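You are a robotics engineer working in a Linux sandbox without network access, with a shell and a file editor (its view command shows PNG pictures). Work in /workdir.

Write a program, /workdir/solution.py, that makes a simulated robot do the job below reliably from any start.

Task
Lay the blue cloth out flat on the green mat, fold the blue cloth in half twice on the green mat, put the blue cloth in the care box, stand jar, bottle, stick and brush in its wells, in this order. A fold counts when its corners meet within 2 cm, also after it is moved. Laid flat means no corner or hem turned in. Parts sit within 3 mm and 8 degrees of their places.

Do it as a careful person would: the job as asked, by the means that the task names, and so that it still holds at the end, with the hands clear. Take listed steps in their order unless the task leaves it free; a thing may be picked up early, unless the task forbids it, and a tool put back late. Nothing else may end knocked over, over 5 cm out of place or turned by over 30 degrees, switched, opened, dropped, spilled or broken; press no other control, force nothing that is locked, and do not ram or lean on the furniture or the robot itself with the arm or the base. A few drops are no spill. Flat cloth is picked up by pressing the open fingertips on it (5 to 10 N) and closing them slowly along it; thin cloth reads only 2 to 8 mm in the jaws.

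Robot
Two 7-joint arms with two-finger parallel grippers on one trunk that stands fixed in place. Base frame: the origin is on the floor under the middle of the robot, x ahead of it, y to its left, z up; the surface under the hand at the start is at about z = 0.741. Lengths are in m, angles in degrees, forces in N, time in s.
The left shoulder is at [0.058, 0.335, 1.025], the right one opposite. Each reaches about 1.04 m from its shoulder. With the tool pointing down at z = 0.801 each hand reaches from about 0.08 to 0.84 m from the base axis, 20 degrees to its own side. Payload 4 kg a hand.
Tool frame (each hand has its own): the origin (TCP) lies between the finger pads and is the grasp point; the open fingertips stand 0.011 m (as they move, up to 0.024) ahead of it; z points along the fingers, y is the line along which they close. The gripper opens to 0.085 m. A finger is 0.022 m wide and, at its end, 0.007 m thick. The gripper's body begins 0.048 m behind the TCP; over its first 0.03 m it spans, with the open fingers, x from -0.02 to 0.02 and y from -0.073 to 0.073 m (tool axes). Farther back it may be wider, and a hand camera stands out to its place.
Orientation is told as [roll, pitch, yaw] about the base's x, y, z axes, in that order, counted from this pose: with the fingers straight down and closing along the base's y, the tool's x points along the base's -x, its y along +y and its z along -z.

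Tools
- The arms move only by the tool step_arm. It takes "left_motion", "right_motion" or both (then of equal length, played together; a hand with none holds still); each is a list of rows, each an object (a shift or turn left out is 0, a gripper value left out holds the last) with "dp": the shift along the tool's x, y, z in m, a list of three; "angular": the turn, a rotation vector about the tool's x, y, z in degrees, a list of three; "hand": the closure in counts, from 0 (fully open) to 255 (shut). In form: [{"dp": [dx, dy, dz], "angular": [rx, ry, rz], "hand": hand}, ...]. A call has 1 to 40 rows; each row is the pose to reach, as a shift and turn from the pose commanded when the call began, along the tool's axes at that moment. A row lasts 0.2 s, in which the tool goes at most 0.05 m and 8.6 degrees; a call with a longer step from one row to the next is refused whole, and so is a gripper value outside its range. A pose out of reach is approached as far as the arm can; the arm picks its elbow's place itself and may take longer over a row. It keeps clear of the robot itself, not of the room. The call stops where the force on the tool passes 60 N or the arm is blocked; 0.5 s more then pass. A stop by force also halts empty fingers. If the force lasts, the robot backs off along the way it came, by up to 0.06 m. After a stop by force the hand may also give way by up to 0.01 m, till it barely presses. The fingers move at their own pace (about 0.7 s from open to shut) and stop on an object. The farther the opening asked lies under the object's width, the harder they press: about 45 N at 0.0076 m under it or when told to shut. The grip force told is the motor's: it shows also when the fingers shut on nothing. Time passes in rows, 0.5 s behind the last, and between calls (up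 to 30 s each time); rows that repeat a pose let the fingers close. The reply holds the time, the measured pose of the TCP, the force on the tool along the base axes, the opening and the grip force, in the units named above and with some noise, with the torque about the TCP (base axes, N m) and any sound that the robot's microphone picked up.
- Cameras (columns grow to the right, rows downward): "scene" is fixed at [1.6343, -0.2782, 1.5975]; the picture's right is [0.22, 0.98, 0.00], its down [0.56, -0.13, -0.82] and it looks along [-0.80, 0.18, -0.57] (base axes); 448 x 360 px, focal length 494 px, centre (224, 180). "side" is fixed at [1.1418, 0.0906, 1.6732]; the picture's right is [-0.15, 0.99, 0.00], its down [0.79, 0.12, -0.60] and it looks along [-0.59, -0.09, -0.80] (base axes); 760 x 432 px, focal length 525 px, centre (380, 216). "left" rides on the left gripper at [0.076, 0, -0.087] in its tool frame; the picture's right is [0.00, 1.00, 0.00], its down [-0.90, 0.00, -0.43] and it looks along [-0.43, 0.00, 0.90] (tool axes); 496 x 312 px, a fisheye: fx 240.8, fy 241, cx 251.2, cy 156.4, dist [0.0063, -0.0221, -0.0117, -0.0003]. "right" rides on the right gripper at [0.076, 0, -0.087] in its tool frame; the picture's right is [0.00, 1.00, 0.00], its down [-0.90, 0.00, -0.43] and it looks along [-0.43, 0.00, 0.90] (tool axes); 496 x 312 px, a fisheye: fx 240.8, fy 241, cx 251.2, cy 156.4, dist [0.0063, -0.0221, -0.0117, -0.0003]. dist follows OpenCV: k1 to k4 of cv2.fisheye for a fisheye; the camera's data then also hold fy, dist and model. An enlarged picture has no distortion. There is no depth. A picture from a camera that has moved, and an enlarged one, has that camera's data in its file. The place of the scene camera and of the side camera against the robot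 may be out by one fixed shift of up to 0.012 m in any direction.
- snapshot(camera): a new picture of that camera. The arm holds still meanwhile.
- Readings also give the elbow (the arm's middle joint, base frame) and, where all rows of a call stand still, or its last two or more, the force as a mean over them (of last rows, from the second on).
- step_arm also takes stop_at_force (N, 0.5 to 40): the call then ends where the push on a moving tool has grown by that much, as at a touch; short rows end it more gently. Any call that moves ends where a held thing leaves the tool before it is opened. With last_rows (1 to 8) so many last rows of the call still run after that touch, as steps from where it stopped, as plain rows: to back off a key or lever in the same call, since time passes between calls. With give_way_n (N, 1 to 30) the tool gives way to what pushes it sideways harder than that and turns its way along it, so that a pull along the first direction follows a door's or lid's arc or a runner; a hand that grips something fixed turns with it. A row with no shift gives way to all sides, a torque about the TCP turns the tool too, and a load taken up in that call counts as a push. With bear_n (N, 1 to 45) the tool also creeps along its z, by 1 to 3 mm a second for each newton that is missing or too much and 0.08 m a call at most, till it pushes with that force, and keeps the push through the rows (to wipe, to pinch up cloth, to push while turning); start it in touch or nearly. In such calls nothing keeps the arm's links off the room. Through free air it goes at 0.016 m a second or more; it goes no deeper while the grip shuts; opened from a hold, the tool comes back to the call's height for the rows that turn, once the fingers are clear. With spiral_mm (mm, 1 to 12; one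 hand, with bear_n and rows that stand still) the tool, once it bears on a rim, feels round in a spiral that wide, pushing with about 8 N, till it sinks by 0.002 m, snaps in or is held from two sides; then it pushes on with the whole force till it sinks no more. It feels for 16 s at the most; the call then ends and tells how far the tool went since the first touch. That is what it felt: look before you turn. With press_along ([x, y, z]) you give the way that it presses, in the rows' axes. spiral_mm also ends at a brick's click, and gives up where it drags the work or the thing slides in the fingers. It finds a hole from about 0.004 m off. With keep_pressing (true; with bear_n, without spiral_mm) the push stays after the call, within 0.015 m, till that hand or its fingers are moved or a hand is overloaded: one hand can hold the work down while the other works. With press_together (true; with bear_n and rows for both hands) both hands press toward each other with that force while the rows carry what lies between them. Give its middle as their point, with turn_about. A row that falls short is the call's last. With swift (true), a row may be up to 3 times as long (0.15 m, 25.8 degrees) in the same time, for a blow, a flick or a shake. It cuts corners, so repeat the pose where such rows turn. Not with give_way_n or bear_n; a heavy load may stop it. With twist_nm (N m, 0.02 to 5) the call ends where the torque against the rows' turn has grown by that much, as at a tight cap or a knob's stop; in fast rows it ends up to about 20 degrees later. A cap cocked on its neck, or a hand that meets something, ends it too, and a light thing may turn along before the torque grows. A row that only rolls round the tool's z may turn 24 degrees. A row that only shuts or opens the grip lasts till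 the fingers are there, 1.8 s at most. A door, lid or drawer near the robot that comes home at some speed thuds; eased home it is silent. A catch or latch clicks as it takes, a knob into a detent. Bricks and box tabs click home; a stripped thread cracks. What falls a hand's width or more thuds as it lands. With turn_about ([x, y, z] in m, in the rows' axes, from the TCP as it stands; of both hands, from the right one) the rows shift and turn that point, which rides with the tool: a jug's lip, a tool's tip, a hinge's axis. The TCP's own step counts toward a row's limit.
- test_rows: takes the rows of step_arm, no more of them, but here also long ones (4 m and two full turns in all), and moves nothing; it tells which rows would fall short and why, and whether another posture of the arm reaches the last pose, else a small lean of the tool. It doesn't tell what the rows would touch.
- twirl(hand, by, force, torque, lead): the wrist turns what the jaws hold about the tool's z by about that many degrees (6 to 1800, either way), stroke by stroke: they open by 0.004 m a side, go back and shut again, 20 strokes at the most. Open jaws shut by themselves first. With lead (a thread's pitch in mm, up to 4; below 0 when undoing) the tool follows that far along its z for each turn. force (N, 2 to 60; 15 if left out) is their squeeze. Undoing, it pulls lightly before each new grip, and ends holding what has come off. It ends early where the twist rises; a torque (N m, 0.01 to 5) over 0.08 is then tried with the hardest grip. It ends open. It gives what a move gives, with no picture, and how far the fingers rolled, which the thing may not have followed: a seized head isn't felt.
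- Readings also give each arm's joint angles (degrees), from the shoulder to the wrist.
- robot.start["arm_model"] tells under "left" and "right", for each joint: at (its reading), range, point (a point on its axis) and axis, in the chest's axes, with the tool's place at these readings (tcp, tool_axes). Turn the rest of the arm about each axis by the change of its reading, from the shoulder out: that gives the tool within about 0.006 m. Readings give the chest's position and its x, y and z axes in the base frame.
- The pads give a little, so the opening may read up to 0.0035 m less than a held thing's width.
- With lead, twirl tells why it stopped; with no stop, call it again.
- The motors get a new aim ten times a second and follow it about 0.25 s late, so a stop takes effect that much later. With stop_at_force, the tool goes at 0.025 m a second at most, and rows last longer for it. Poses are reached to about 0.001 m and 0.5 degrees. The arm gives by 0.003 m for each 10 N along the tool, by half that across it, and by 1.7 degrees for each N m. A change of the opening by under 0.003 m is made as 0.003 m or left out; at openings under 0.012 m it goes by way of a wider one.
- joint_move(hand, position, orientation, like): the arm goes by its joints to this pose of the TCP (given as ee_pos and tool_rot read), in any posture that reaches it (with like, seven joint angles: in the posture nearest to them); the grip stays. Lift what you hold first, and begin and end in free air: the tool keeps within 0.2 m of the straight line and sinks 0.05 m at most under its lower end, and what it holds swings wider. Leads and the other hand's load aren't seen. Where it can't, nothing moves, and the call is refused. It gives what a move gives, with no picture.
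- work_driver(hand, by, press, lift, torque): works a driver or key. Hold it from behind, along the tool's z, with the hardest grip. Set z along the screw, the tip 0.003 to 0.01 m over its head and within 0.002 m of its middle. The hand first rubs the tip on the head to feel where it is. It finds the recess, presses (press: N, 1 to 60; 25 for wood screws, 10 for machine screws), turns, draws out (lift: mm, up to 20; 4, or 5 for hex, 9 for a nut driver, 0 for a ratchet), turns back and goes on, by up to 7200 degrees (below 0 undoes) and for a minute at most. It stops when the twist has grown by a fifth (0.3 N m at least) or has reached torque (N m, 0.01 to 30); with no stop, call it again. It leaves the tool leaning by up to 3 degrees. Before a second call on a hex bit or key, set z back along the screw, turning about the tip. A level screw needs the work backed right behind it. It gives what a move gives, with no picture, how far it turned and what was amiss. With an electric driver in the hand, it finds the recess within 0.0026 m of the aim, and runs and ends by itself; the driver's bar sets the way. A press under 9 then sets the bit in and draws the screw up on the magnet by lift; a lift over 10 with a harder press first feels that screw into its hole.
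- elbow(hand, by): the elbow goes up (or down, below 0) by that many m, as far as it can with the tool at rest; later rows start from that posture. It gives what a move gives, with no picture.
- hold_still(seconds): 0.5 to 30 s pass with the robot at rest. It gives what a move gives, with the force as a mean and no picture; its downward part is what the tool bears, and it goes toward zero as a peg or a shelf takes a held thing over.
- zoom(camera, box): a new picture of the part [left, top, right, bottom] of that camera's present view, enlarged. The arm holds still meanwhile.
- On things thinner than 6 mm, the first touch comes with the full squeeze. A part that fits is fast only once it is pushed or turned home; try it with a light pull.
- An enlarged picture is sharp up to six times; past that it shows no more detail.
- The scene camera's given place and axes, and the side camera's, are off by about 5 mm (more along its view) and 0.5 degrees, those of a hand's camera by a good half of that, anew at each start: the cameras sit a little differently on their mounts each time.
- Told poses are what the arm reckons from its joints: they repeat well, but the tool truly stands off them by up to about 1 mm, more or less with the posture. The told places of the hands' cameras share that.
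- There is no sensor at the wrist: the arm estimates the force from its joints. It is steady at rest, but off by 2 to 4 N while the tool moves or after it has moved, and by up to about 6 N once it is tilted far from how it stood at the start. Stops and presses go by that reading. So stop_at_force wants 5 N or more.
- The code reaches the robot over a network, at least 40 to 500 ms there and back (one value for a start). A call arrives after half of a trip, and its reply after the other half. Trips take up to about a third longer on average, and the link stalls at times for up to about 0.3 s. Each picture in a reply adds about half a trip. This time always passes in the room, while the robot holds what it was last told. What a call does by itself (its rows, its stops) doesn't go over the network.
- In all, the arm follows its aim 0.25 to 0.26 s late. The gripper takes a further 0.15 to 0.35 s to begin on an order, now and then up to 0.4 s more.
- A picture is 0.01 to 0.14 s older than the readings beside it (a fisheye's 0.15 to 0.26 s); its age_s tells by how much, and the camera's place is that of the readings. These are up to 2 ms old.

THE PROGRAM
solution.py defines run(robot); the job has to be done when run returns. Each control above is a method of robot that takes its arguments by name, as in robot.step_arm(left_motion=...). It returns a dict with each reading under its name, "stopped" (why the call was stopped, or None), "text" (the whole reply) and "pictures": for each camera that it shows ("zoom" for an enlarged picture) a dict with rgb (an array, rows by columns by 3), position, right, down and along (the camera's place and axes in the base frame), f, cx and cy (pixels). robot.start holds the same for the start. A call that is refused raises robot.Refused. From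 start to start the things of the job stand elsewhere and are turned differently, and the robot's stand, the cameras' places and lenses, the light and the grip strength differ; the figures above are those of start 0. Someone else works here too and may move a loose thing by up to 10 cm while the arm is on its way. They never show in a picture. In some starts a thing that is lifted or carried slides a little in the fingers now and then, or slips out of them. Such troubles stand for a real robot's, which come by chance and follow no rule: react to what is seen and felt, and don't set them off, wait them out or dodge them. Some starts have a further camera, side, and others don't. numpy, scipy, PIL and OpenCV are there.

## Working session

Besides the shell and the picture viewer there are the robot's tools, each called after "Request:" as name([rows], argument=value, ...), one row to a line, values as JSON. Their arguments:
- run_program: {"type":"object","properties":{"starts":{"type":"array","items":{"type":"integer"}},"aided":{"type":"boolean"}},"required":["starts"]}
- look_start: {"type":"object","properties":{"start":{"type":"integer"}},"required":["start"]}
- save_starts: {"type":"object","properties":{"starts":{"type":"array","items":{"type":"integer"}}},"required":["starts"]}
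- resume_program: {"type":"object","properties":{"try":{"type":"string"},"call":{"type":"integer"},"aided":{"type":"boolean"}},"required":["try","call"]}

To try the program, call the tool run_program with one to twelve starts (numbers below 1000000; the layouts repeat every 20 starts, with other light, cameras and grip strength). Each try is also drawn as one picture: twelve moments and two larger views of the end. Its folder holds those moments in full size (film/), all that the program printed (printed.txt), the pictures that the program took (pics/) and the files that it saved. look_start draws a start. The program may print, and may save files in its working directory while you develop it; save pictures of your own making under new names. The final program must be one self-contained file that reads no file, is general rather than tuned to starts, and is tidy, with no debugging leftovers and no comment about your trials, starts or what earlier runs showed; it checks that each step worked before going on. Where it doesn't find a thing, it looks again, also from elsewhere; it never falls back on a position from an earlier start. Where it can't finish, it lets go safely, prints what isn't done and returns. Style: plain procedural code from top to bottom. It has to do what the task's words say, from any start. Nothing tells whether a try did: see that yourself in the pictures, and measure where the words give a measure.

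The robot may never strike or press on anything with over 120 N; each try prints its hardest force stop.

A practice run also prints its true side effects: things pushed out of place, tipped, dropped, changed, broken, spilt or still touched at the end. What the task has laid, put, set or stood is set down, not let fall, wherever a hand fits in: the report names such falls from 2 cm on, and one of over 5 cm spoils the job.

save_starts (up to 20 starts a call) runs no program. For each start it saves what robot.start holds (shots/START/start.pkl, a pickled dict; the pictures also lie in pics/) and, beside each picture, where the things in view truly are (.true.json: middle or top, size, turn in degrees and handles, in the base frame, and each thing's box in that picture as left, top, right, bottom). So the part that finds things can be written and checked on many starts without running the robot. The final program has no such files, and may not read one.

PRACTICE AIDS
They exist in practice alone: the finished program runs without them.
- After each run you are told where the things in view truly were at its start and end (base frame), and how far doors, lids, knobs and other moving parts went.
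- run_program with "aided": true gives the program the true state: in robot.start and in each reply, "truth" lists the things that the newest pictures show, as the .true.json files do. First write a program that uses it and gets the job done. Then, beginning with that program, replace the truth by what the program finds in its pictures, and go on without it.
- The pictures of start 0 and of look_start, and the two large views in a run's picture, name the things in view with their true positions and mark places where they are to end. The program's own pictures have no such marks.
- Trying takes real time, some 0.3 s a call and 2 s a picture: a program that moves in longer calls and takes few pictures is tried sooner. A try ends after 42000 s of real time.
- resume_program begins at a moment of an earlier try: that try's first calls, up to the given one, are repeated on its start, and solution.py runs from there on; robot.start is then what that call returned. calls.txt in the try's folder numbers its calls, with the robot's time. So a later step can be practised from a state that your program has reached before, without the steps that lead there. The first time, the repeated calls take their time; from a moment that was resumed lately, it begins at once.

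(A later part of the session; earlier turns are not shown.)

```bash
cd /workdir && cat src/d_handle.py src/e_spread.py
```

```text
# ---------------------------------------------------------------- handling the cloth

PAD = 0.011             # half the width of a finger
PINCH = 0.04            # opening from which flat cloth is gathered


def touch_pose(hand, place, heading, width=PINCH, lean=0):
    """Pose with both open fingertips on the table round the place; None where no lean along the heading reaches it.

    A lean that is asked for points the fingers away from the shoulder.
    """
    outward = 1 if abs(wrap(heading - bearing(hand, place))) < 90 else -1
    for extra in sorted(range(-25, 46), key=abs):
        slope = outward * (lean + extra)
        q = make_pose(hand, above(place, PAD * abs(np.sin(np.radians(slope)))), heading, slope * unit(heading))
        q = backed(q, tips_ahead(width) - TIP)
        if within_reach(hand, q):
            return q
    return None


def corner_pose(hand, cloth, corner, heading=None):
    """Pose nearest to a corner in which both fingertips come down on the cloth."""
    heading = bearing(hand, corner) if heading is None else heading
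    rough = touch_pose(hand, corner, heading)
    heel = 0 if rough is None else np.clip(rough[4:] @ unit(heading) / 8, -1, 1) * 0.004
    pads = [(s * 0.007 - heel) * unit(heading) + t * (PINCH / 2 + 0.012) * unit(heading + 90)
            for s in (-1, 1) for t in (-1, 1)]
    places = grid(corner, 0.09, 0.002).reshape(-1, 2)
    shortfall = np.maximum(0.006 - inside(cloth, places[:, None] + pads).min(1), 0)
    return touch_pose(hand, places[np.argmin(norm(places - corner) + 30 * shortfall)], heading)


def well_inside(cloth, place, depth):
    """The nearest place that lies so far inside the cloth's outline."""
    places = grid(place, 0.06, 0.002).reshape(-1, 2)
    return places[np.argmin(norm(places - place) + 30 * np.maximum(depth - inside(cloth, places), 0))]


def bear(paths, widths, force, **options):
    """Follow the paths while pressing on the table."""
    if len(paths) == 1:
        options['press_along'] = (-tool(next(iter(paths)))[1][2]).tolist()
    reply = step(paths, widths, bear_n=force, **options)
    peek(reply)


def press(hands, force=8, **options):
    bear({hand: [pose(hand)] * 3 for hand in hands}, None, force, **options)


def land(poses, width):
    """Bring the fingertips down at this opening and press them on the cloth; tells whether they got there."""
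    if any(q is None for q in poses.values()):
        return False
    grip, hovers = {hand: width for hand in poses}, {hand: raised(hand, q, 0.045) for hand, q in poses.items()}
    nearer = min(poses, key=lambda hand: poses[hand][0])
    if np.ptp([q[0] for q in poses.values()]) > max(0.1, 1.5 * np.ptp([q[1] for q in poses.values()])):
        other = other_than(nearer)
        aside = reaching(other, above(poses[other][:2] + [0, 0.25 * SIGN[other]], 0.2), poses[other][3])
        travel({nearer: hovers[nearer], other: aside}, grip=grip)
    if not travel(hovers, grip=grip):
        return False
    raise_elbows(poses)
    close = {hand: [backed(q, 0.006) if len(poses) > 1 else shifted(q, 0, 0, 0.006)] for hand, q in poses.items()}
    if not move(close, speed=0.1, grip=grip):
        return False
    press(poses)
    return True


def stroke(shifts, force):
    """Slide the pressing fingertips a short way."""
    bear({hand: [shifted(pose(hand), *(share * shift)) for share in (0.3, 0.7, 1, 1, 1)]
          for hand, shift in shifts.items()}, None, force)


def slide(hand, place, shift, width, force):
    """Press the fingertips on the cloth and slide them by so much; tells whether they got there."""
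    q = touch_pose(hand, place, bearing(hand, place), width)
    if q is None or not land({hand: q}, width):
        return False
    shares = np.r_[np.linspace(0, 1, int(norm(shift) / 0.008) + 4)[1:], 1, 1]
    bear({hand: [shifted(pose(hand), *(share * shift)) for share in shares]}, None, force)
    lift([hand], 0.06)
    return True


def knead(widths, shifts, force=8):
    """Work the pressing fingers through these openings while each hand slides through its list of shifts."""
    jog = 0.0008 * (np.arange(40) % 2)                  # rows that only work the grip would be slow
    paths = {hand: [shifted(shifted(pose(hand), *shift), tiny) for shift, tiny in zip(way, jog)]
             for hand, way in shifts.items()}
    bear(paths, widths if isinstance(widths, dict) else {hand: widths for hand in shifts}, force)


def shut(hands):
    """Shut the pressing fingers, if they are not shut yet."""
    if max(reading(hand, 'grip_width') for hand in hands) > 0.012:
        knead([0.013, 0, 0], {hand: np.zeros((3, 2)) for hand in hands})


def gather(hands):
    """Close the pressing fingers slowly, so that the cloth rises between them."""
    widths = np.r_[np.linspace(PINCH, 0.013, 5)[1:], 0, 0, 0]
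    knead(widths, {hand: np.zeros((len(widths), 2)) for hand in hands})
    shut(hands)


def held(hands):
    return all(holding(hand) for hand in hands)


def pinch(poses):
    """Pinch up the uppermost layer at these poses; tells whether every hand has it."""
    if not land(poses, PINCH):
        return False
    gather(poses)
    lift(poses, 0.02)
    peek('say', 'pinch', *[(hand[0], reading(hand, 'grip_width'), reading(hand, 'grip_force')) for hand in poses])
    return held(poses)


def nip(hand, crease, inward, draw):
    """Take all layers at a crease, between one finger on the cloth and one on the table; tells whether it has them.

    The inner finger first draws the top layer inward, which raises the crease, and then stays while the other comes up.
    """
    q = touch_pose(hand, crease + 0.012 * inward, angle(inward) - 90)
    if q is None or not land({hand: shifted(q, 0, 0, 0, 0, *(3 * inward))}, PINCH):
        return False
    stroke({hand: draw * inward}, 6)
    widths = np.r_[np.linspace(PINCH, 0.013, 5)[1:], 0, 0, 0]
    knead(widths, {hand: np.outer(0.55 * (PINCH - np.maximum(widths, 0.004)), inward)}, 6)
    shut([hand])
    peek('say', 'nip', reading(hand, 'grip_width'))
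    return holding(hand)


def let_go():
    """Set down whatever a hand holds of the cloth, and lift both hands clear."""
    full = [hand for hand in HANDS if reading(hand, 'grip_width') < 0.012]
    low = [hand for hand in HANDS if hand in full or pose(hand)[2] < state['table'] + 0.06]
    laden = [hand for hand in full if holding(hand)]
    if len(laden) == 1 and pose(laden[0])[2] > state['table'] + 0.1:
        hand, other = laden[0], other_than(laden[0])
        travel({other: rest_pose(other)}, grip={other: FULL})
        go(hand, *[reaching(hand, above(state['mat'] + [0, SIGN[hand] * aside], height), pose(hand)[3])
                   for aside, height in ((-0.1, 0.3), (0.12, 0.05))], speed=0.15)
        low = full = laden
    if full:
        move({hand: [reaching(hand, above(pose(hand), 0.012), pose(hand)[3], pose(hand)[4:])] for hand in full},
             speed=0.12)
        set_grip(full, 0.03)
    if low:
        lift(low, 0.07)


def grasp(keep_lean=False):
    """How the hands stand on the line from the right to the left one: middle, direction and each hand's seat."""
    tips = np.array([pose(hand)[:2] for hand in HANDS])
    line = 90 + wrap(angle(tips[0] - tips[1]) - 90)
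    seats = {hand: [(tip - tips.mean(0)) @ unit(line), pose(hand)[3] - line, keep_lean * pose(hand)[4:] @ unit(line)]
             for hand, tip in zip(HANDS, tips)}
    return {'middle': tips.mean(0), 'line': line, 'seats': seats}


def carry(hold, *stations, speed=0.13, settle=0):
    """Move the holding hands as one through stations of middle, height and lean; tells whether they still hold."""
    ways = {hand: [reaching(hand, above(middle + offset * unit(hold['line']), height), hold['line'] + heading,
                            own * unit(hold['line']) + lean) for middle, height, lean in stations]
            for hand, (offset, heading, own) in hold['seats'].items()}
    hold['middle'] = stations[-1][0]
    move(ways, speed=speed, spin=30, settle=settle)
    return held(ways)


def swing(hold, middle, height, line):
    """Carry the hanging cloth to a place, turning it on the way; tells whether the hands still hold."""
    count = int(abs(line - hold['line']) / 12) + 1
    rise = pose(next(iter(hold['seats'])))[2] - state['table']
    course = np.linspace([*hold['middle'], rise, hold['line']], [*middle, height, line], count + 1)[1:]
    ways = {hand: [reaching(hand, above(at[:2] + offset * unit(at[3]), at[2]), at[3] + heading, own * unit(at[3]))
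                   for at in course] for hand, (offset, heading, own) in hold['seats'].items()}
    hold.update(middle=np.array(middle), line=line)
    move(ways, speed=0.14, spin=30, settle=2)
    return held(ways)


def tauten(hold, span):
    """Draw the hands apart till the cloth between them is just taut, to this span at the most."""
    line = unit(hold['line'])
    slack = span - (pose(LEFT) - pose(RIGHT))[:2] @ line
    if slack > 0.003:
        taut = not go(LEFT, shifted(pose(LEFT), *(slack * line)), speed=0.05, stop_at_force=5)
        half = (pose(LEFT) - pose(RIGHT))[:2] @ line / 2 - 0.004 * taut
        hold['middle'] = (pose(LEFT) + pose(RIGHT))[:2] / 2
        for hand in HANDS:
            hold['seats'][hand][0] = SIGN[hand] * half
    peek('say', 'taut', slack, 2 * hold['seats'][LEFT][0], reading(LEFT, 'contact_force'), reading(LEFT, 'grip_width'), reading(RIGHT, 'grip_width'))
    return held(HANDS)


def lay(hold, foot, way, length, end, lean=0, drag=0.008):
    """Let the hanging cloth's lower edge touch at the foot, lay the rest down along the way and drag it on a little."""
    profile = [(0.1 * length + 0.6 * drag, length - 0.018, 0), (0.6 * length + 0.7 * drag, 0.55 * length, 0.5),
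               (length + 0.7 * drag - 0.025, max(end, 0.035), 1), (length + drag, end, 1)]
    return carry(hold, *[(foot + way * s, z, -way * lean * share) for s, z, share in profile], speed=0.11)

# ---------------------------------------------------------------- laying the cloth flat

FLAP = 0.056            # the cloth is hung from a ridge so far inside a hem


def on_mat(wish, play):
    """The place nearest to the wished one that lies within so much of the mat's middle."""
    return np.clip(wish, state['mat'] - play, state['mat'] + play)


def edge_pose(hand, cloth, place, outward):
    """Pose that pinches on the line from this place along outward, as near to the cloth's edge as it can."""
    places = place + np.outer(np.arange(0.04, -0.08, -0.002), outward)
    pads = [s * 0.007 * outward + t * (PINCH / 2 + 0.006) * square_to(outward) for s in (-1, 1) for t in (-1, 1)]
    fits = inside(cloth, places[:, None] + pads).min(1) > 0.009
    return touch_pose(hand, places[np.argmax(fits)], angle(outward)) if fits.any() else None


def hem_grip(cloth, hem):
    """Poses that pinch the cloth at both ends of a hem, the way the hem faces once it runs from right to left, and
    whether the pinches raise one ridge along it; None where the hands cannot take it."""
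    near = hem[0, 1] > hem[-1, 1]
    ends = dict(zip(HANDS, hem[[0, -1] if near else [-1, 0]]))
    line = along(ends[LEFT] - ends[RIGHT])
    if abs(angle(line) - 90) > 72 or norm(hem[0] - hem[-1]) > HEM + 0.045:
        return None
    inward = square_to(along(hem[-1] - hem[0]))
    poses = {hand: edge_pose(hand, cloth, end + FLAP * inward, SIGN[hand] * line) for hand, end in ends.items()}
    neat = apart(poses) and norm(hem[0] - hem[-1]) > HEM - 0.07 and all(norm(q[4:]) < 16 for q in poses.values())
    if not neat:
        poses = {hand: corner_pose(hand, cloth, end) for hand, end in ends.items()}
    return (poses, unit(180 * near), neat) if apart(poses) else None


def haul_corner(cloth, rank):
    """A corner of the heap, counted from the one nearest to the mat's middle."""
    corners = [(0, corner) for corner in cloth['outline'][sharpest(turning(cloth['outline'], 5), 45)]]
    corners += [(0.04, end) for _, hem in hems(cloth)[:1] for end in hem[[0, -1]]] or [(0, cloth['outline'][0])]
    return sorted(corners, key=lambda corner: corner[0] + norm(corner[1] - state['mat']))[rank % len(corners)][1]


def haul(cloth, corner, attempt):
    """Press the fingertips on a corner, or pinch it, and drag the cloth by it along a diagonal of the mat."""
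    spot = on_mat([0.5, 0], 0.02)
    start = well_inside(cloth, corner, 0.018 + 0.008 * (attempt % 3 == 1))
    diagonal = np.where(spot > start, 1, -1) / np.sqrt(2)
    goal = spot + 0.205 * diagonal
    bend = goal - 0.65 * norm(goal - start) * unit(angle(diagonal) + 0.3 * wrap(angle(diagonal) - angle(goal - start)))
    t = np.linspace(0, 1, int(norm(goal - start) / 0.016) + 3)[:, None]
    track = (1 - t) ** 2 * start + 2 * t * (1 - t) * bend + t ** 2 * goal
    hand = min(HANDS, key=lambda hand: norm(track - shoulder(hand)[:2]).max())
    travel({other_than(hand): rest_pose(other_than(hand))})
    if attempt % 3 == 2 and pinch({hand: corner_pose(hand, cloth, corner)}):
        go(hand, *[reaching(hand, above(place, 0.015), bearing(hand, place)) for place in track[3:]], speed=0.1)
    elif attempt % 3 < 2 and land({hand: touch_pose(hand, start, bearing(hand, start), 0)}, 0):
        first, last = pose(hand), reaching(hand, above(goal), bearing(hand, goal))
        bear({hand: [np.r_[place, first[2], first[3:] + share * (last - first)[3:]]
                     for place, share in zip(track, t)][-40:]}, None, 6)
    state['cloth'] = spot


def tug(cloth, hem):
    """Where much is turned under close behind one end of the hem, drag that end outward; tells whether it did."""
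    corners, outward = quadrangle(cloth), -square_to(along(hem[-1] - hem[0]))
    k = np.argmin(norm(corners - hem[0]))
    behind = norm(corners[[k - 1, k - 2]] - corners[[k, k - 3]])
    if behind.min() > 0.165 or np.ptp(behind) < 0.05:
        return False
    place = well_inside(cloth, hem[-np.argmin(behind)], 0.022)
    hand = LEFT if place[1] > cloth['middle'][1] else RIGHT
    travel({other_than(hand): rest_pose(other_than(hand))})
    peek('say', 'tug', behind)
    return slide(hand, place, 0.06 * outward, 0.015, 6)


def shake_out(poses, way, neat):
    """Hang the cloth from both ends of a hem and lay it down on the mat, with that hem last."""
    if not pinch(poses):
        return False
    hold, spot = grasp(keep_lean=neat), on_mat([0.5, 0], 0.02)
    depth = FLAP if neat else 0.038
    length, foot = HEM - depth - 0.007, spot - way * (HEM / 2 + 0.018)
    state.update({'cloth': spot, 'hung by': way, 'hangs': state['hangs'] + 1})
    if not (swing(hold, [np.clip(hold['middle'][0], spot[0] - 0.05, spot[0] + 0.1), spot[1]], 0.2, 90)
            and tauten(hold, HEM - (0.028 if neat else 0.04))
            and carry(hold, (spot - 0.08 * way, length + 0.045, 0), (foot - 0.06 * way, length + 0.025, 0), settle=3)
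            and lay(hold, foot, way, length, depth, drag=0)):
        return False
    end, back = hold['middle'], (depth - 0.02) * way
    carry(hold, (end - 0.15 * back, 0.6 * depth, 0), (end - back, 0.012, 0), speed=0.06)
    return True


def spread_fingers(pleats, out):
    """Press the open fingers astride each pleat (its middle, width and slack) and part them; the inner ones stay."""
    width = max(width for _, width, _ in pleats.values())
    heading = {hand: angle(out) + (90 if square_to(out)[1] * SIGN[hand] > 0 else -90) for hand in pleats}
    poses = {hand: touch_pose(hand, place, heading[hand], width, lean=6 * (len(pleats) - 1))
             for hand, (place, _, _) in pleats.items()}
    if len(poses) == 1:
        travel({hand: rest_pose(hand) for hand in HANDS if hand not in poses})
    if not ((len(poses) == 1 or apart(poses)) and land(poses, width)):
        return False
    widths = {hand: np.interp(range(12), [0, 8], [width, min(width + slack + 0.008, FULL)])
              for hand, (_, _, slack) in pleats.items()}
    opened = {hand: np.r_[width, widths[hand][:-1]] for hand in poses}
    knead(widths, {hand: np.c_[np.outer(gaps - width, out) / 2, tips_ahead(gaps) - tips_ahead(width)]
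                   for hand, gaps in opened.items()}, 6)
    lift(poses, 0.05)
    return True


def smooth(cloth, tolerance, way):
    """Open what is left of the pleat behind the hem that faces this way, for as long as that helps."""
    before = np.inf
    for _ in range(7):
        short, ends = threads(cloth)
        half = np.s_[:9] if abs((ends[4, 0] - ends[4, 1]) @ way) > abs((ends[13, 0] - ends[13, 1]) @ way) else np.s_[9:]
        short, tips = short[half], np.array([pair[np.argmax(pair @ way)] for pair in ends[half]])
        if tips[0, 1] < tips[-1, 1]:
            short, tips = short[::-1], tips[::-1]
        peek('say', 'threads', np.round(short * 1000))
        if short.max() < tolerance or short.mean() > before - 0.002 or cloth['area'] < 0.6 * HEM ** 2:
            break
        before, line = short.mean(), along(tips[0] - tips[-1])
        out = square_to(line) * np.sign(square_to(line) @ way)
        tips[[0, -1]] += np.outer([-0.02, 0.02], line)
        first = int(np.argmax(short))
        second = max((k for k in range(9) if abs(k - first) > 3), key=lambda k: short[k])
        worst = sorted((first, second)) if short[second] > 0.01 else [first]
        chosen = (2, 6) if short[[2, 6]].min() > tolerance else worst
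        pleats = {}
        for hand, k in zip(HANDS if len(chosen) == 2 or tips[first, 1] > 0 else [RIGHT], chosen):
            inner = pleat_on(cloth, tips[k], out) + 0.004
            outer = max(inner - 0.03 - short[k] / 3, 0.014)
            inner = max(inner, outer + 0.035)
            pleats[hand] = tips[k] - (inner + outer) / 2 * out, inner - outer, short[k]
        peek('say', 'stretch', chosen, [np.round([(tips[k] - p[0]) @ out, p[1]], 3).tolist() for k, p in zip(chosen, pleats.values())])
        if not spread_fingers(pleats, out):
            break
        cloth = look_at_cloth()
        peek('cloth', cloth)
    return cloth


def spread_cloth(doubled=False):
    """Hang the cloth from its best hem, lay it down and smooth it, till it lies flat on the mat."""
    misses, hauls, tugs, last = 0, 0, 0, (unit(180), False) if doubled else None
    state['hung by'] = np.zeros(2)
    for _ in range(30):
        if state['now']['time'] > PATIENCE:
            break
        cloth = look_at_cloth()
        peek('cloth', cloth)
        if last is not None and last[1]:
            cloth = smooth(cloth, 0.016, last[0])
        if lies_flat(cloth, min(0.014 + 0.002 * state['hangs'], 0.021)):
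            return cloth
        ranked = sorted(hems(cloth)[:8],
                        key=lambda hem: 8 * (damage(cloth, hem[1]) + roughness(cloth, hem[1])) - hem[0])
        grips = [(*grip, hem) for _, hem in ranked for grip in [hem_grip(cloth, hem)] if grip]
        grips.sort(key=lambda grip: last is not None and grip[1] @ last[0] > 0)
        ready = norm(cloth['middle'] - state['mat']) < 0.15 and (hauls > 2 or cloth['area'] > 0.4 * HEM ** 2)
        if ready and grips and misses % 4 < 3:
            poses, way, neat, hem = grips[misses // 4 % len(grips)]
            if tugs < hauls and last is None and tug(cloth, hem):
                tugs, last = hauls, (-way, False)
                continue
            peek('say', 'hem', poses[LEFT][:2], poses[RIGHT][:2], way[0], 'neat', neat, misses)
            misses, last = (0, (way, neat)) if shake_out(poses, way, neat) else (misses + 1, None)
        else:
            peek('say', 'haul')
            haul(cloth, haul_corner(cloth, hauls // 3), hauls)
            misses, hauls, last = misses + (misses % 4 == 3), hauls + 1, None
        let_go()
    raise Trouble('the cloth could not be laid flat')
```

```bash
cd /workdir && cat src/f_fold.py src/j_run.py
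```

```text
# ---------------------------------------------------------------- folding

BOTH_LAYERS = 0.0025    # least opening of fingers that hold two hems


def facing(cloth, way=0):
    """The cloth's corners as seen along this way: near right, far right, far left, near left."""
    corners = quadrangle(cloth)
    return np.roll(corners, -np.argmin(corners @ unit(way + 45)), 0)


def side_lengths(corners):
    return norm(corners - np.roll(corners, 1, 0))


def slip_off(way, depth):
    """Open the leaning fingers a little and draw them off the crease."""
    set_grip(HANDS, 0.022)
    profile = ((depth + 0.015, 0.02, 1), (depth + 0.02, 0.08, 0.5))
    move({hand: [reaching(hand, pose(hand)[:3] + [*back * way, rise], pose(hand)[3], pose(hand)[4:] * share)
                 for back, rise, share in profile] for hand in HANDS}, speed=0.1)


def fold_once(cloth):
    """Lift the flat cloth by its middle line and lay it down double."""
    corners = facing(cloth)
    longest = side_lengths(corners).max()
    ends = {}
    for hand, (near, far) in {LEFT: corners[[3, 2]], RIGHT: corners[[0, 1]]}.items():
        slack = longest - norm(far - near)                  # it lies behind the hem by which the cloth was hung
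        ends[hand] = (near + far) / 2 + slack / 2 * state['hung by'] + [0.001 * (hand == LEFT), 0]
    line, empty = angle(ends[LEFT] - ends[RIGHT]), HANDS
    for inset in (0.017, 0.022, 0.028):
        if empty:
            pinch({hand: touch_pose(hand, ends[hand] - SIGN[hand] * inset * unit(line), line - 90 + 90 * SIGN[hand])
                   for hand in empty})
            empty = [hand for hand in HANDS if not holding(hand)]
    if empty:
        return False
    hold = grasp()
    half = np.mean([norm(corners[1] - corners[0]), norm(corners[2] - corners[3])]) / 2
    spot = on_mat([0.5, -0.15], [0.115, 0.04])
    foot, length = spot + [half / 2, 0], half - PINCH / 2
    state['cloth'] = spot
    if not (carry(hold, (hold['middle'], length + 0.03, 0)) and swing(hold, foot + [0.03, 0], length + 0.025, 90)
            and lay(hold, foot, unit(180), length, 0.015, lean=32)):
        return False
    slip_off(unit(180), 0.02)
    return True


def hem_below(hem, out, asides):
    """Where the right hand sees the cloth end on the table, on lines so far beside this point of a hem.

    None if it sees bare mat up to its fingers.
    """
    offsets = np.linspace(-0.035, 0.035, 71)
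    strip = hem + offsets[:, None, None] * out + np.array(asides)[:, None] * square_to(out)
    peek('tag', 'under')
    rows = blue(plan(close_up(RIGHT, above(hem), 0.06), strip)).mean(1) > 0.7
    return hem + offsets[rows].max() * out if rows.sum() > 3 else None


def bare_lower_hem(crease, hem, line, skew):
    """Slide the doubled cloth's upper hem back a little, and aside by its skew, while the left hand pins the crease.

    Gives the middle of the lower hem then, or None.
    """
    out, left = unit(line), unit(line + 90)
    pin = {LEFT: touch_pose(LEFT, crease + 0.018 * out, line, lean=28)}
    upper, shift = hem - skew * left, skew * left - 0.015 * out
    for _ in range(3):
        if not land({**pin, RIGHT: touch_pose(RIGHT, upper - (PAD + 0.002) * out, line)}, PINCH):
            return None
        stroke({LEFT: np.zeros(2), RIGHT: shift}, 5)
        go(RIGHT, raised(RIGHT, pose(RIGHT), 0.02), reaching(RIGHT, above(hem - 0.015 * out, 0.05), line, -15 * out),
           speed=0.1, settle=2)
        hem = hem_below(hem, out, [-0.027, -0.022, 0.022, 0.027])
        if hem is None:
            return None
        pin, upper = {}, upper + shift
        bared = (hem - upper) @ out
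        peek('say', 'bared', bared, skew, corner_truth(0))
        if bared > 0.008:
            return hem
        shift = (bared - 0.014) * out
    return None


def take_hems(hem, line):
    """Pinch both hems of the doubled cloth with the right hand; tells whether it has them, and lets go if not.

    A plain pinch takes the upper layer alone. So the fingers come down aslant, with only their outer edges on the
    bared strip of the lower one.
    """
    out = unit(line)
    if not land({RIGHT: touch_pose(RIGHT, hem - (PAD - 0.001) * out, line, lean=-20)}, PINCH):
        return False
    gather([RIGHT])
    peek('say', 'gripped', reading(RIGHT, 'grip_width'), corner_truth(0))
    low = pose(RIGHT)
    go(RIGHT, raised(RIGHT, shifted(low, *(-0.002 * out), 0, 0, *(-17 * out - low[4:])), 0.025), speed=0.1, settle=2)
    seen = hem_below(hem, out, [-0.006, 0, 0.006])
    peek('say', 'under', low[4:], seen is None or (seen - hem) @ out, reading(RIGHT, 'grip_width'))
    go(RIGHT, shifted(low, 0, 0, 0.002), speed=0.1)
    thick = holding(RIGHT) and reading(RIGHT, 'grip_width') > BOTH_LAYERS - 0.0001 * state['hangs']
    if thick and (seen is None or (hem - seen) @ out > 0.01):
        return True
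    press([RIGHT], 5)
    knead(np.linspace(0.013, PINCH + 0.01, 7), {RIGHT: np.zeros((7, 2))}, 5)
    return False


def lift_double(cloth):
    """Take the doubled cloth by the middle of its hems and of its crease; gives the hold, or None."""
    corners = facing(cloth)
    line = angle(corners[2] - corners[1] + corners[3] - corners[0]) - 90
    skew = np.clip(side_lengths(corners) @ [-0.6, -0.6, 1.2, -0.6], 0, 0.014)      # hems out of line span more
    crease, hem = corners[[0, 3]].mean(0), corners[1:3].mean(0) + skew / 2 * unit(line + 90)
    hem = bare_lower_hem(crease, hem, line, skew)
    if hem is None or not take_hems(hem, line):
        return None
    press([LEFT])
    gather([LEFT])
    lift([LEFT], 0.02)
    if not holding(LEFT):
        pinch({LEFT: touch_pose(LEFT, crease + 0.015 * unit(line), line, lean=25)})
    peek('say', 'double', reading(LEFT, 'grip_width'), reading(RIGHT, 'grip_width'))
    return grasp(keep_lean=True) if held(HANDS) else None


def fold_twice(cloth):
    """Lift the doubled cloth by both ends of its short middle line and lay it down in four layers."""
    corners = facing(cloth)
    hold = lift_double(cloth)
    if hold is None:
        return False
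    half = np.mean([norm(corners[2] - corners[1]), norm(corners[3] - corners[0])]) / 2
    spot, way, drag = on_mat([0.6, 0], [0.045, 0.04]), unit(225), 0.045
    foot, length = spot - (half / 2 + drag) * way, half - PINCH / 2
    state['cloth'] = spot
    if not (carry(hold, (hold['middle'], length + 0.035, 0), speed=0.1)
            and swing(hold, foot - 0.02 * way, length + 0.02, 135)):
        return False
    peek('say', 'level', hang_truth(hold))
    if not lay(hold, foot, way, length, 0.018, lean=32, drag=drag):
        return False
    slip_off(way, 0.04)
    return True


def inner_hem(pic, corner, side, inward):
    """Distance and slope, against one side of a corner, of the innermost hem that shows as a dark line."""
    depths, runs = np.arange(-0.006, 0.056, 0.0005), np.arange(0.02, 0.07, 0.001)
    slopes, dark = np.linspace(-0.24, 0.24, 17), []
    for slope in slopes:
        strip = plan(pic, corner + depths[:, None, None] * inward + runs[:, None] * (side + slope * inward))
        shade = ndimage.gaussian_filter(np.log(strip[..., 2] + 10), (1.5, 3))
        groove = np.minimum(np.roll(shade, 6, 0), np.roll(shade, -6, 0)) - shade
        on_cloth = ndimage.minimum_filter1d(blue(strip), 15, axis=0, mode='constant')
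        dark.append(np.clip(groove * on_cloth, -0.02, 0.02).mean(1))
    best = np.max(dark, 0)
    found = np.nonzero((best > 0.006 + 0.1 * depths) & (best == ndimage.maximum_filter1d(best, 13)))[0]
    return (depths[found[-1]], slopes[np.argmax(dark, 0)[found[-1]]]) if len(found) else (0, 0)


def top_corner(pic, corners, k):
    """The top layer's corner at an open corner of the folded cloth, and the way from it to the lower ones."""
    sides = np.array([along(corners[j] - corners[k]) for j in (k - 1, k + 1)])
    (a, m), (b, n) = inner_hem(pic, corners[k], *sides), inner_hem(pic, corners[k], *sides[::-1])
    gap = -np.linalg.solve([[-m, 1], [1, -n]], [a, b]) @ sides
    return corners[k] - gap, gap


def corners_apart(cloth, way, which):
    """How far the top layer of the folded cloth stays from these corners, counted as seen along the way."""
    peek('say', 'top', top_corner(cloth['pic'], facing(cloth, way), 1)[1], cloth_truth(), corner_truth(way))
    return max(norm(top_corner(cloth['pic'], facing(cloth, way), k)[1]) for k in which)


def take_open_side(cloth, inset):
    """Pinch the top of the twice folded cloth at both ends of its open side; tells whether the hands have just that."""
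    corners = facing(cloth, 45)
    line = along(corners[2] - corners[1])
    ends = corners[2] - inset * line, top_corner(cloth['pic'], corners, 1)[0] + 0.017 * line
    left, right = (well_inside(cloth, end + 0.04 * square_to(line), 0.015) for end in ends)
    heading = angle(-line)
    choices = [{LEFT: touch_pose(LEFT, left, heading, lean=lean), RIGHT: touch_pose(RIGHT, right, heading + turn)}
               for lean in (28, 34, 40) for turn in (0, 15, 30)]
    choices = [poses for poses in choices if apart(poses)]
    return len(choices) > 0 and pinch(choices[0]) and max(reading(hand, 'grip_width') for hand in HANDS) < 0.0046


def undo_second_fold(cloth):
    """Hang the twice folded cloth from the open side of its top layer and lay it down double again."""
    for inset in (0.017, 0.022, 0.027):
        if take_open_side(cloth, inset):
            hold, way, length = grasp(keep_lean=True), unit(70), HEM - 0.04
            state['cloth'] = on_mat([0.52, 0], [0.07, 0.02])
            foot = state['cloth'] - (HEM / 2 + 0.03) * way
            if (carry(hold, (hold['middle'] - 0.1 * way, length + 0.02, 0))
                    and swing(hold, foot - 0.03 * way, length + 0.03, 160)):
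                lay(hold, foot, way, length, 0.02, drag=0.03)
            break
        let_go()
        cloth = look_at_cloth(radius=0.16)
    let_go()


def tow(start, heading, goal, way, trail):
    """Places and headings of a hand that tows a thing, trailing by so much, round a smooth bend to the goal."""
    first, last = start - trail * heading, goal - trail * way
    pull = 0.4 * norm(last - first)
    t = np.linspace(0, 1, 12)[:, None]
    a, b = first + pull * heading, last - pull * way
    track = (1 - t) ** 3 * first + 3 * t * (1 - t) * ((1 - t) * a + t * b) + t ** 3 * last
    tangents = (1 - t) ** 2 * (a - first) + 2 * t * (1 - t) * (b - a) + t ** 2 * (last - b)
    return track + trail * tangents / norm(tangents)[:, None], angle(tangents.T)


def stow_cloth(cloth, attempt):
    """Take the folded cloth by the middle of its last crease and draw it over the box's side into its compartment."""
    corners = facing(cloth, 45)
    crease = corners[[0, 3]].mean(0)
    inward = along(corners[1:3].mean(0) - crease)
    if not nip(RIGHT, crease, inward, 0.009 + 0.002 * attempt):
        return False
    middle, out = compartment()
    way = -square_to(out)
    places, headings = tow(pose(RIGHT)[:2], -inward, middle - 0.135 * way, way, 0.09)
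    heights = np.interp(np.linspace(0, 1, len(places)), [0, 0.2, 0.6, 1], [0.008, 0.04, 0.045, 0.08])
    go(RIGHT, *[reaching(RIGHT, above(place, height), heading + 90)
                for place, height, heading in zip(places, heights, headings)], speed=0.07, spin=25)
    peek('tow', above(pose(RIGHT)), 0.18)
    if not holding(RIGHT):
        return False
    raise_elbows([RIGHT])
    note_wells(snapshot(RIGHT), middle - 0.14 * out, 0.2)
    middle, out = compartment()
    way = -square_to(out)
    profile = ((-0.11, 0.08), (-0.04, 0.08), (0.025, 0.05), (0.056, 0.02), (0.064, BOX_FLOOR + 0.005))
    go(RIGHT, *[reaching(RIGHT, above(middle + ahead * way, height), angle(out)) for ahead, height in profile],
       speed=0.06)
    peek('towed', above(middle), 0.15)
    widths = np.r_[np.linspace(0.013, 0.024, 3), 0.024, 0.024]
    step({RIGHT: [shifted(pose(RIGHT), *(0.3 * w * way)) for w in np.r_[0, widths[:-1]]]}, {RIGHT: widths})
    lift([RIGHT], 0.08)
    state['cloth'] = middle
    return True

# ---------------------------------------------------------------- the job

def folded(cloth, times, tolerance=0.02):
    """Whether the outline is that of the cloth folded so many times."""
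    if times == 0:
        return lies_flat(cloth, 0.021)
    sides = side_lengths(facing(cloth)) - HEM / 2 * np.array([2, 1, 2, 1] if times == 1 else [1] * 4)
    return np.abs(sides).max() < tolerance and missing(cloth).max() < tolerance - 0.004


def lies_stowed(cloth):
    """Whether the folded cloth lies within the walls of its compartment."""
    middle, out = compartment()
    return folded(cloth, 2) and np.abs((cloth['outline'] - middle) @ np.array([out, square_to(out)]).T).max() < 0.106


def fetch_back(cloth):
    """Pinch up a cloth that lies badly in or on the box and bring it back to the mat; tells whether it had to."""
    for attempt in range(3):
        middle, out = compartment()
        if cloth['outline'][:, 1].min() > middle[1] + 0.11:
            return attempt > 0
        place = well_inside(cloth, middle if ground(cloth['middle']) else cloth['middle'], 0.03 + 0.01 * attempt)
        q = touch_pose(RIGHT, place, angle(out))
        if q is not None and pinch({RIGHT: shifted(q, 0, 0, ground(place))}):
            go(RIGHT, reaching(RIGHT, above(place, 0.36), angle(out)), speed=0.1)
        let_go()
        cloth = look_at_cloth()
    return True


def look_after(radius):
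    """Let go of the cloth and look how it lies."""
    let_go()
    cloth = look_at_cloth(radius=radius)
    peek('cloth', cloth); peek('quarter', above(state['cloth']), 0.14); peek('say', 'FOLDS', radius, cloth_truth(), corner_truth(45 * (radius < 0.2)))
    return cloth


def make_double(cloth, leeway):
    """Fold the flat cloth once; gives it as it lies then, and whether its corners meet."""
    for _ in range(3):
        fold_once(cloth)
        cloth = look_after(0.21)
        if not folded(cloth, 0):
            break
    return cloth, folded(cloth, 1, 0.02 + leeway) and corners_apart(cloth, 0, (1, 2)) < 0.009 + 2 * leeway


def make_quarter(cloth, leeway):
    """Fold the doubled cloth again; gives it as it lies then, and whether its corners meet."""
    for _ in range(2):
        before = cloth['middle']
        fold_twice(cloth)
        cloth = look_after(0.15)
        if not folded(cloth, 1) or norm(cloth['middle'] - before) < 0.02:
            break
    return cloth, folded(cloth, 2) and corners_apart(cloth, 45, [1]) < 0.016 + leeway


def box_cloth(cloth):
    """Put the twice folded cloth in the box; gives it as it lies then, and whether it lies well."""
    for attempt in range(3):
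        stow_cloth(cloth, attempt)
        cloth = look_after(0.16)
        if ground(cloth['middle']):
            return cloth, lies_stowed(cloth) and corners_apart(cloth, angle(compartment()[1]) + 90, [1]) < 0.02
        if not (folded(cloth, 2) and corners_apart(cloth, 45, [1]) < 0.018):
            break
    return cloth, False


def put_cloth_away():
    """Lay the cloth flat, fold it twice and stow it; open it again and begin anew where a step has spoilt it."""
    for attempt in range(6):
        leeway = min(0.002 * attempt, 0.004)
        cloth, good = make_double(spread_cloth(doubled=attempt > 0), leeway)
        if good:
            cloth, good = make_quarter(cloth, leeway)
        if good:
            cloth, good = box_cloth(cloth)
        if good:
            state['stowed'] = True
            return
        peek('say', 'REDO', cloth['area'])
        if not fetch_back(cloth) and cloth['area'] < 0.38 * HEM ** 2:
            undo_second_fold(cloth)
    raise Trouble('the cloth could not be folded and stowed')


def withdraw():
    """Set down what the hands hold and take them clear of the work."""
    for hand in HANDS:
        if laden(hand) and reading(hand, 'grip_force') > 5:
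            go(hand, shifted(pose(hand), 0, 0, state['table'] - pose(hand)[2]), speed=0.025, stop_at_force=6)
            set_grip([hand], reading(hand, 'grip_width') + 0.012)
            lift([hand], 0.08)
    let_go()
    travel({hand: rest_pose(hand) for hand in HANDS}, grip={hand: FULL for hand in HANDS})


def run(robot):
    begin(robot)
    try:
        survey_mat()
        survey_box()
        find_cloth()
        put_cloth_away()
        fill_wells()
    except (Trouble, robot.Refused) as trouble:
        left = [] if state['stowed'] else ['blue cloth']
        left += [name for name in THINGS if name not in state['done']]
        print(f'Stopped: {trouble}. Not in the box: {", ".join(left)}.')
    try:
        withdraw()
    except robot.Refused as refusal:
        print(f'The hands could not be taken clear: {refusal}')
```

```bash
cd /workdir && cat src/i_things.py src/h_box.py
```

```text
# ---------------------------------------------------------------- standing the things in their wells

HOLD = 0.031            # fingertips above the foot of a standing thing
LEEWAY = 0.018          # opening beyond a thing's width
SLANT = 55              # lean of the hand that takes a lying thing to set it up
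LOW = 0.016             # its fingertips from that thing's foot
CLEAR = 0.062           # foot of a thing carried over the box: above its walls even if it slides in the fingers


def relay():
    """The place on the mat where things pass from hand to hand."""
    return on_mat([0.49, state['mat'][1] - 0.02], 0.15)


def note_things(pic, centre, half):
    """Take down where the picture shows the things that are not in their wells yet; tells which it shows."""
    fits = {name: find_thing(pic, name, centre, half) for name in THINGS if name not in state['done']}
    found = {name: (place, turn) for name, (merit, place, turn) in fits.items()
             if (merit > 0.47 or merit > 0.33 and norm(state['things'].get(name, [place])[0] - place) < 0.015)
             and not any(other > merit and norm(there - place) < 0.02 for other, there, _ in fits.values())}
    peek('say', 'fits', *[(name, round(float(m), 2), turn, off_truth(name, p)) for name, (m, p, turn) in fits.items() if m > 0.3])
    state['things'].update(found)
    return found


def room(name, places, heading, extent):
    """The least gap between the other things and an oblong of this extent at any of these places."""
    axes = np.array([unit(heading), unit(heading + 90)])
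    return min([norm(np.maximum(np.abs((there - np.atleast_2d(places)) @ axes.T) - extent, 0)).min()
                - (width_of(other) if turn is None else height_of(other)) / 2
                for other, (there, turn) in state['things'].items() if other != name] + [0.02])


def hold_pose(hand, name, place, heading, lean=0, foot=0.0):
    """Pose that holds the thing standing at this place."""
    q = make_pose(hand, above(place, foot + HOLD + 0.012), heading, lean * unit(heading))
    return backed(q, tips_ahead(width_of(name)) - TIP - 0.012)


def roomy_pose(hand, name, place):
    """The hold on a standing thing that also reaches the relay place and leaves the fingers most room, if any."""
    best, choice = -np.inf, None
    for heading in bearing(hand, place) + np.arange(-90, 91, 10):
        leans = [lean for lean in sorted(range(-39, 40, 3), key=abs)
                 if all(within_reach(hand, hold_pose(hand, name, p, heading, lean)) for p in (place, relay()))]
        if leans:
            merit = room(name, place, heading, [0.014, (width_of(name) + LEEWAY) / 2 + 0.02])
            merit -= 0.0005 * abs(leans[0]) + 0.00002 * abs(heading - bearing(hand, place))
            if merit > best:
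                best, choice = merit, hold_pose(hand, name, place, heading, leans[0], ground(place))
    return choice


def has(hand, name):
    """Whether the shut fingers hold the thing by its body or by its two ends."""
    return min(abs(reading(hand, 'grip_width') - span) for span in (width_of(name), height_of(name))) < 0.005


def laden(hand):
    """Whether the shut fingers hold any part of a thing."""
    return reading(hand, 'grip_width') > 0.012


def take(hand, name, q):
    """Come down round the thing and shut the fingers on it; tells whether they have it."""
    lying = state['things'][name][1] is not None
    go(hand, raised(hand, q, width_of(name) + 0.01 if lying else height_of(name) - HOLD + 0.01), speed=0.1)
    if not go(hand, q, speed=0.05, stop_at_force=8):
        if not lying or pose(hand)[2] > q[2] + 0.016:
            return False
        go(hand, shifted(pose(hand), 0, 0, 0.004), speed=0.05)
    set_grip([hand], 0)
    peek('say', 'take', hand, name, reading(hand, 'grip_width'), pose(hand)[2] - q[2], off_truth(name, q))
    return has(hand, name)


def release(hand, name):
    set_grip([hand], (reading(hand, 'grip_width') if has(hand, name) else width_of(name)) + 0.01)
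    go(hand, backed(pose(hand), 0.065), speed=0.12)


def bring(hand, name, goal):
    """Carry the thing low to a pose, round the other things or else over them; tells whether it is still held."""
    start, lying = pose(hand), state['things'][name][1] is not None
    extent = [0.055, 0.055] if lying else [width_of(name) / 2, width_of(name) / 2 + 0.016]
    vias = [start[:2] + far * unit(way) for far in (0.002, 0.05, 0.1, 0.2) for way in range(0, 360, 15)]
    vias = [via for via in vias if on_table(via) and 0.005 < room(
        name, np.vstack([np.linspace(start[:2], via, 20), np.linspace(via, goal[:2], 40)]), start[3], extent)]
    via = min(vias, key=lambda via: norm(via - start[:2]) + norm(goal[:2] - via), default=start[:2])
    boxed = any(ground(place) for place in np.linspace(start[:2], via, 5)) or ground(goal[:2])
    foot = 0.105 if not vias else CLEAR if boxed else 0.02
    up = shifted(start, 0, 0, max(state['table'] + foot + (0.004 if lying else HOLD) - start[2], 0))
    go(hand, up, np.r_[via, up[2:]], np.r_[goal[:2], max(goal[2], up[2]), goal[3:]], goal, speed=0.15, settle=1)
    return laden(hand)


def set_down(hand, name, q):
    if bring(hand, name, shifted(q, 0, 0, 0.04)):
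        go(hand, shifted(q, 0, 0, -0.002), speed=0.015, stop_at_force=6)


def pass_on(hand, name):
    """Stand the thing on the relay place."""
    q = pose(hand)
    set_down(hand, name, hold_pose(hand, name, relay(), q[3], q[4:] @ unit(q[3]), 0.001))


def turn_round(hand, name):
    """Lay the lying thing on the relay place, square to the right arm."""
    q, out = pose(hand), bearing(hand, relay())
    heading = out + wrap(2 * (bearing(RIGHT, relay()) + 90 - out)) / 2
    lean = (q[4:] @ unit(q[3])) * unit(heading)
    q = make_pose(hand, above(relay(), 0.003 + 0.0002 * norm(lean)), heading, lean)
    set_down(hand, name, backed(q, tips_ahead(reading(hand, 'grip_width')) - TIP))


def set_upright(hand, name):
    """Swing the lying thing up by a right angle and stand it on the mat."""
    q = pose(hand)
    end = np.r_[above(q, LOW), q[3], (SLANT - 90) * unit(q[3])]
    go(hand, shifted(q, 0, 0, 0.025), shifted(end, 0, 0, 0.025), shifted(end, 0, 0, 0.012), speed=0.1)
    if laden(hand):
        go(hand, shifted(end, 0, 0, -0.008), speed=0.012, stop_at_force=5)


def seat(name):
    """Feel the held thing down into its well; tells whether it went in."""
    q = hold_pose(RIGHT, name, state['wells'][name], pose(RIGHT)[3], foot=WELL_FLOOR)
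    depth = WELL_TOP - WELL_FLOOR
    if not (has(RIGHT, name) and go(RIGHT, shifted(q, 0, 0, CLEAR - WELL_FLOOR), speed=0.1, settle=2)):
        return False
    go(RIGHT, shifted(q, 0, 0, depth + 0.025), speed=0.03, settle=1)
    peek('say', 'aim', name, pose(RIGHT)[:2] - q[:2], off_truth(name, q), well_error(name))
    go(RIGHT, shifted(q, 0, 0, -0.002), speed=0.012, stop_at_force=6)
    peek('say', 'down', pose(RIGHT)[:3] - q[:3], reading(RIGHT, 'contact_force'))
    if has(RIGHT, name) and pose(RIGHT)[2] > q[2] + depth - 0.007:
        step({RIGHT: [pose(RIGHT)] * 2}, bear_n=8, spiral_mm=3)
        peek('say', 'spiral', pose(RIGHT)[:3] - q[:3], state['now']['stopped'])
    return has(RIGHT, name) and pose(RIGHT)[2] < q[2] + depth - 0.007


def follow_well(pic, name, play):
    """Move what is known of the box to where the picture shows this thing's well, within so much of its old place."""
    well = state['wells'][name]
    place = find_well(pic, name, well, WELLS[name] + play)
    state['well lost'] = place is None
    if place is not None:
        shift = centred(pic, place, WELLS[name], WELL_TOP) - well
        state['wells'] = {other: there + shift for other, there in state['wells'].items()}
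        state['things'].update({other: (state['wells'][other], None) for other in state['done']})
        peek('say', 'well', play, shift)


def put_in_well(hand, name):
    """Centre the held thing by a second, crosswise grip, bring it beside its well, look, and put it in."""
    well, out = state['wells'][name], compartment()[1]
    q = make_pose(hand, [*state['things'][name][0], pose(hand)[2]], angle(out) + 90)
    set_grip([hand], width_of(name) + 0.01)
    go(hand, q, spin=80, speed=0.1, settle=1)
    set_grip([hand], 0)
    if not has(hand, name):
        return
    raise_elbows([hand])
    beside = hold_pose(hand, name, well + 0.065 * out - 0.01 * square_to(out), q[3], foot=CLEAR)
    if not bring(hand, name, beside):
        return
    follow_well(close_up(hand, above(well, WELL_TOP), 0.05), name, 0.02)
    if (state['well lost'] or not seat(name)) and laden(hand):
        go(hand, hold_pose(hand, name, pose(hand), q[3], foot=CLEAR), beside, speed=0.08)
        pass_on(hand, name)


def in_well(name):
    """Whether the right hand, from over the well, sees the thing's top right above it."""
    well, (top, radius, _) = state['wells'][name], THINGS[name][-1]
    travel({RIGHT: hold_pose(RIGHT, name, well, pose(RIGHT)[3], foot=0.085)}, {RIGHT: 0.06}, settle=1, height=0.11)
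    pic = close_up(RIGHT, above(well, 0.05), 0.06)
    place = centred(pic, well, radius, WELL_FLOOR + top)
    places = grid(well, 0.045, CELL)
    head = band_maps(plan(pic, places, WELL_FLOOR + top), name)[len(THINGS[name])]
    fill = head[norm(places - well) < 0.7 * radius].mean()
    peek('say', 'in well', name, fill, place - well, off_truth(name, well))
    return fill > 0.5 and norm(place - well) < 0.005


def off_walls(tip, heading, span):
    """How far the fingers keep from the box's walls when they are open round a thing of this span."""
    middle, out = compartment()
    corners = tip + np.array([side * 0.011 * unit(heading) + finger * (span / 2 + gap) * unit(heading + 90)
                              for side in (-1, 1) for finger in (-1, 1) for gap in (0.005, 0.012, 0.019)])
    ahead, aside = np.array([out, square_to(out)]) @ (corners - middle).T
    return np.max([0.1 - np.maximum(abs(ahead), abs(aside)), abs(aside) - 0.107, abs(ahead + 0.036) - 0.143], 0).min()


def lying_grip(hand, name):
    """Pose and span of a grip on the lying thing: across its body or, where a wall is in the way, by its ends."""
    place, turn = state['things'][name]
    body = place + (0.026 - height_of(name) / 2) * unit(turn)
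    grips = [(centre + slide * unit(heading), heading, span)
             for centre, heading, span in ((body, turn, width_of(name)), (place, turn + 90, height_of(name)))
             for slide in (0, -0.007, 0.007)]
    tip, heading, span = max(grips, key=lambda grip: min(off_walls(*grip), 0.003) * (ground(place) < WELL_TOP))
    out = bearing(hand, place) - 20 * SIGN[hand]
    q = reaching(hand, above(tip, max(ground(place) - 0.004, 0.003)), out + wrap(2 * (heading - out)) / 2)
    return backed(q, tips_ahead(span) - TIP), span


def next_move(name):
    """The hand that is to take the thing, its pose (None if it cannot reach), the grip's span and what comes then."""
    place, turn = state['things'][name]
    hand = RIGHT if place[1] < relay()[1] + 0.06 else LEFT
    if turn is None:
        q = hold_pose(RIGHT, name, place, 0, foot=ground(place))
        if room(name, place, 0, [0.05, 0.05]) > 0.01 and within_reach(RIGHT, shifted(q, 0, 0, 0.1)):
            return RIGHT, q, width_of(name), put_in_well
        return hand, roomy_pose(hand, name, place), width_of(name), pass_on
    foot = place - unit(turn) * height_of(name) / 2
    q = make_pose(RIGHT, above(foot + LOW * unit(turn), PAD), turn + 180, -SLANT * unit(turn))
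    if norm(place - relay()) < 0.08 and abs(abs(q[3] - bearing(RIGHT, place)) - 90) < 25 and within_reach(RIGHT, q):
        return RIGHT, q, width_of(name), set_upright
    return hand, *lying_grip(hand, name), turn_round


def reach_over(name):
    """Bring an open hand over the thing, searching for it if need be; tells the next move, or None."""
    hint, searches = state['things'].get(name, [state['mat'] + [0, 0.3]])[0], 0
    for _ in range(20):
        if name not in state['things']:
            note_things(*look_round(hint, searches), 0.25)
            searches += 1
            continue
        place, turn = state['things'][name]
        hand, q, span, action = next_move(name)
        if q is None:
            return None
        hover = raised(hand, q, 0.075) if turn is None else reaching(hand, above(place, 0.11), q[3])
        other = other_than(hand)
        opening = span + LEEWAY + (0 if turn is None else 0.006)
        travel({hand: hover, other: rest_pose(other)}, grip={hand: opening}, settle=2, height=0.13)
        pic = close_up(hand, above(place, 0.03), 0.3)
        if name not in note_things(pic, place, 0.16):
            del state['things'][name]
            continue
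        seen, lying = state['things'][name]
        if lying is None:
            top, radius, _ = THINGS[name][-1]
            seen = centred(pic, seen, radius, ground(seen) + top)
            state['things'][name] = seen, None
        same_way = (lying is None) == (turn is None) and abs(wrap((lying or 0) - (turn or 0))) < 15
        if same_way and norm(seen - place) < 0.015:
            raise_elbows([hand])
            return hand, shifted(q, *(seen - place)), action
    return None


def stand_in_well(name):
    """Work the thing, wherever and however it lies, into the right hand and from there into its well."""
    for _ in range(16):
        if state['well lost']:
            follow_well(look_round(state['wells'][name], 0)[0], name, 0.13)
        found = reach_over(name)
        if found is None:
            break
        hand, q, action = found
        if take(hand, name, q):
            action(hand, name)
        release(hand, name)
        state['things'][name] = backed(pose(hand), -0.065)[:2], None
        if action == put_in_well and norm(pose(hand)[:2] - state['wells'][name]) < 0.08 and in_well(name):
            state['things'][name] = state['wells'][name], None
            state['done'].append(name)
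            return
    raise Trouble(f'the {name} could not be stood in its well')


def fill_wells():
    """Stand the things in their wells in their order, and look at each of them again when all are in."""
    check_box()
    for name in THINGS:
        stand_in_well(name)
    for name in THINGS:
        if not in_well(name):
            state['done'].remove(name)
            stand_in_well(name)

# ---------------------------------------------------------------- the box

def look_round(hint, attempt):
    """Picture of a part of the table, and its middle: first the one round the hint, then others, then all askew."""
    patches = [state['mat'] + [ahead, aside] for ahead in (-0.06, 0.2) for aside in (-0.33, 0, 0.33)]
    patch = sorted(patches, key=lambda place: norm(place - hint))[attempt % len(patches)]
    hand, other = HANDS if patch[1] > state['mat'][1] - 0.1 else HANDS[::-1]
    heading = bearing(hand, patch) + SIGN[hand] * 50 * (attempt // len(patches))
    travel({hand: look_pose(hand, above(patch), 0.42, heading), other: rest_pose(other)}, {hand: FULL}, settle=1)
    return close_up(hand, above(patch), 0.27), patch


def note_wells(pic, centre, half):
    """Take down where the picture shows the wells, if it shows their whole row."""
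    wells = {name: find_well(pic, name, centre, half) for name in WELLS}
    if any(place is None for place in wells.values()):
        return False
    gaps = np.diff(list(wells.values()), axis=0)
    if np.abs(norm(gaps) - 0.05).max() > 0.015 or norm(gaps.sum(0)) < 0.99 * norm(gaps).sum():
        return False
    state['wells'] = wells
    return True


def compartment():
    """The middle of the cloth's compartment, and the direction in which it lies from the wells."""
    first, last = state['wells']['jar'], state['wells']['brush']
    row = along(first - last)
    return (first + last) / 2 + 0.006 * row - 0.14 * square_to(row), -square_to(row)


def ground(place):
    """Height of what a thing would rest on at this place: the table, the wells' block or the stowed cloth."""
    middle, out = compartment()
    ahead, aside = (place - middle) @ out, (place - middle) @ square_to(out)
    if abs(aside) > 0.107 or not -0.18 < ahead < 0.107:
        return 0.0
    return WELL_TOP if ahead < -0.103 else BOX_FLOOR + 0.008


def refine_mount(views):
    """Correct the right camera's mount and the table's height till the wells of all these views coincide."""
    seen = []
    for pic in views:
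        for k, (name, place) in enumerate(state['wells'].items()):
            place = find_well(pic, name, place, 0.03)
            if place is not None:
                place = centred(pic, place, WELLS[name], WELL_TOP)
                seen.append((pic, k, WELLS[name], rim_rays(pic, place, WELLS[name], WELL_TOP)))
    if len(seen) < 9:
        return False
    spread = np.r_[[0.002] * 3, [0.004] * 3, 0.002, 0.0003]

    def misfit(x):
        parts = [x[:8] / spread]
        for pic, k, radius, rays in seen:
            rays = Rotation.from_rotvec(pic['axes'] @ x[3:6]).apply(rays)
            points = fall_on(pic['position'] + pic['axes'] @ x[:3], rays, state['table'] + WELL_TOP + x[6])
            parts.append(0.4 * np.arcsinh((norm(points - x[8 + 2 * k:10 + 2 * k]) - radius - x[7]) / 0.0002))
        return np.concatenate(parts)

    x = least_squares(misfit, np.r_[np.zeros(8), np.ravel(list(state['wells'].values()))], x_scale=0.001).x
    peek('say', 'refined', len(seen), x[:8], float(np.median(np.abs(misfit(x)))), x[8:] - np.tile(state['mat'], 4))
    state['mount'][RIGHT] = state['mount'][RIGHT] + x[:6]
    state['table'] += x[6]
    state['wells'] = dict(zip(WELLS, x[8:].reshape(-1, 2)))
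    return True


def survey_box():
    """Find the box and look at its wells from three sides."""
    for attempt in range(12):
        if note_wells(*look_round(state['mat'] - [0, 0.3], attempt), 0.25):
            middle, views = state['wells']['bottle'], []
            for heading in (90, 10, -70):
                travel({RIGHT: reaching(RIGHT, above(middle, 0.085), heading)}, {RIGHT: FULL}, settle=2, height=0.085)
                views.append(close_up(RIGHT, above(middle, WELL_TOP), 0.3))
            if any(note_wells(pic, middle, 0.2) for pic in views) and refine_mount(views):
                return
    raise Trouble('the box was not found')


def check_box():
    """Look whether the wells are still where they were, and survey the box anew if not."""
    known = state['wells']
    if note_wells(*look_round(known['bottle'], 0), 0.25) and all(
            norm(state['wells'][name] - known[name]) < 0.008 for name in WELLS):
        state['wells'] = known
    else:
        survey_box()
```

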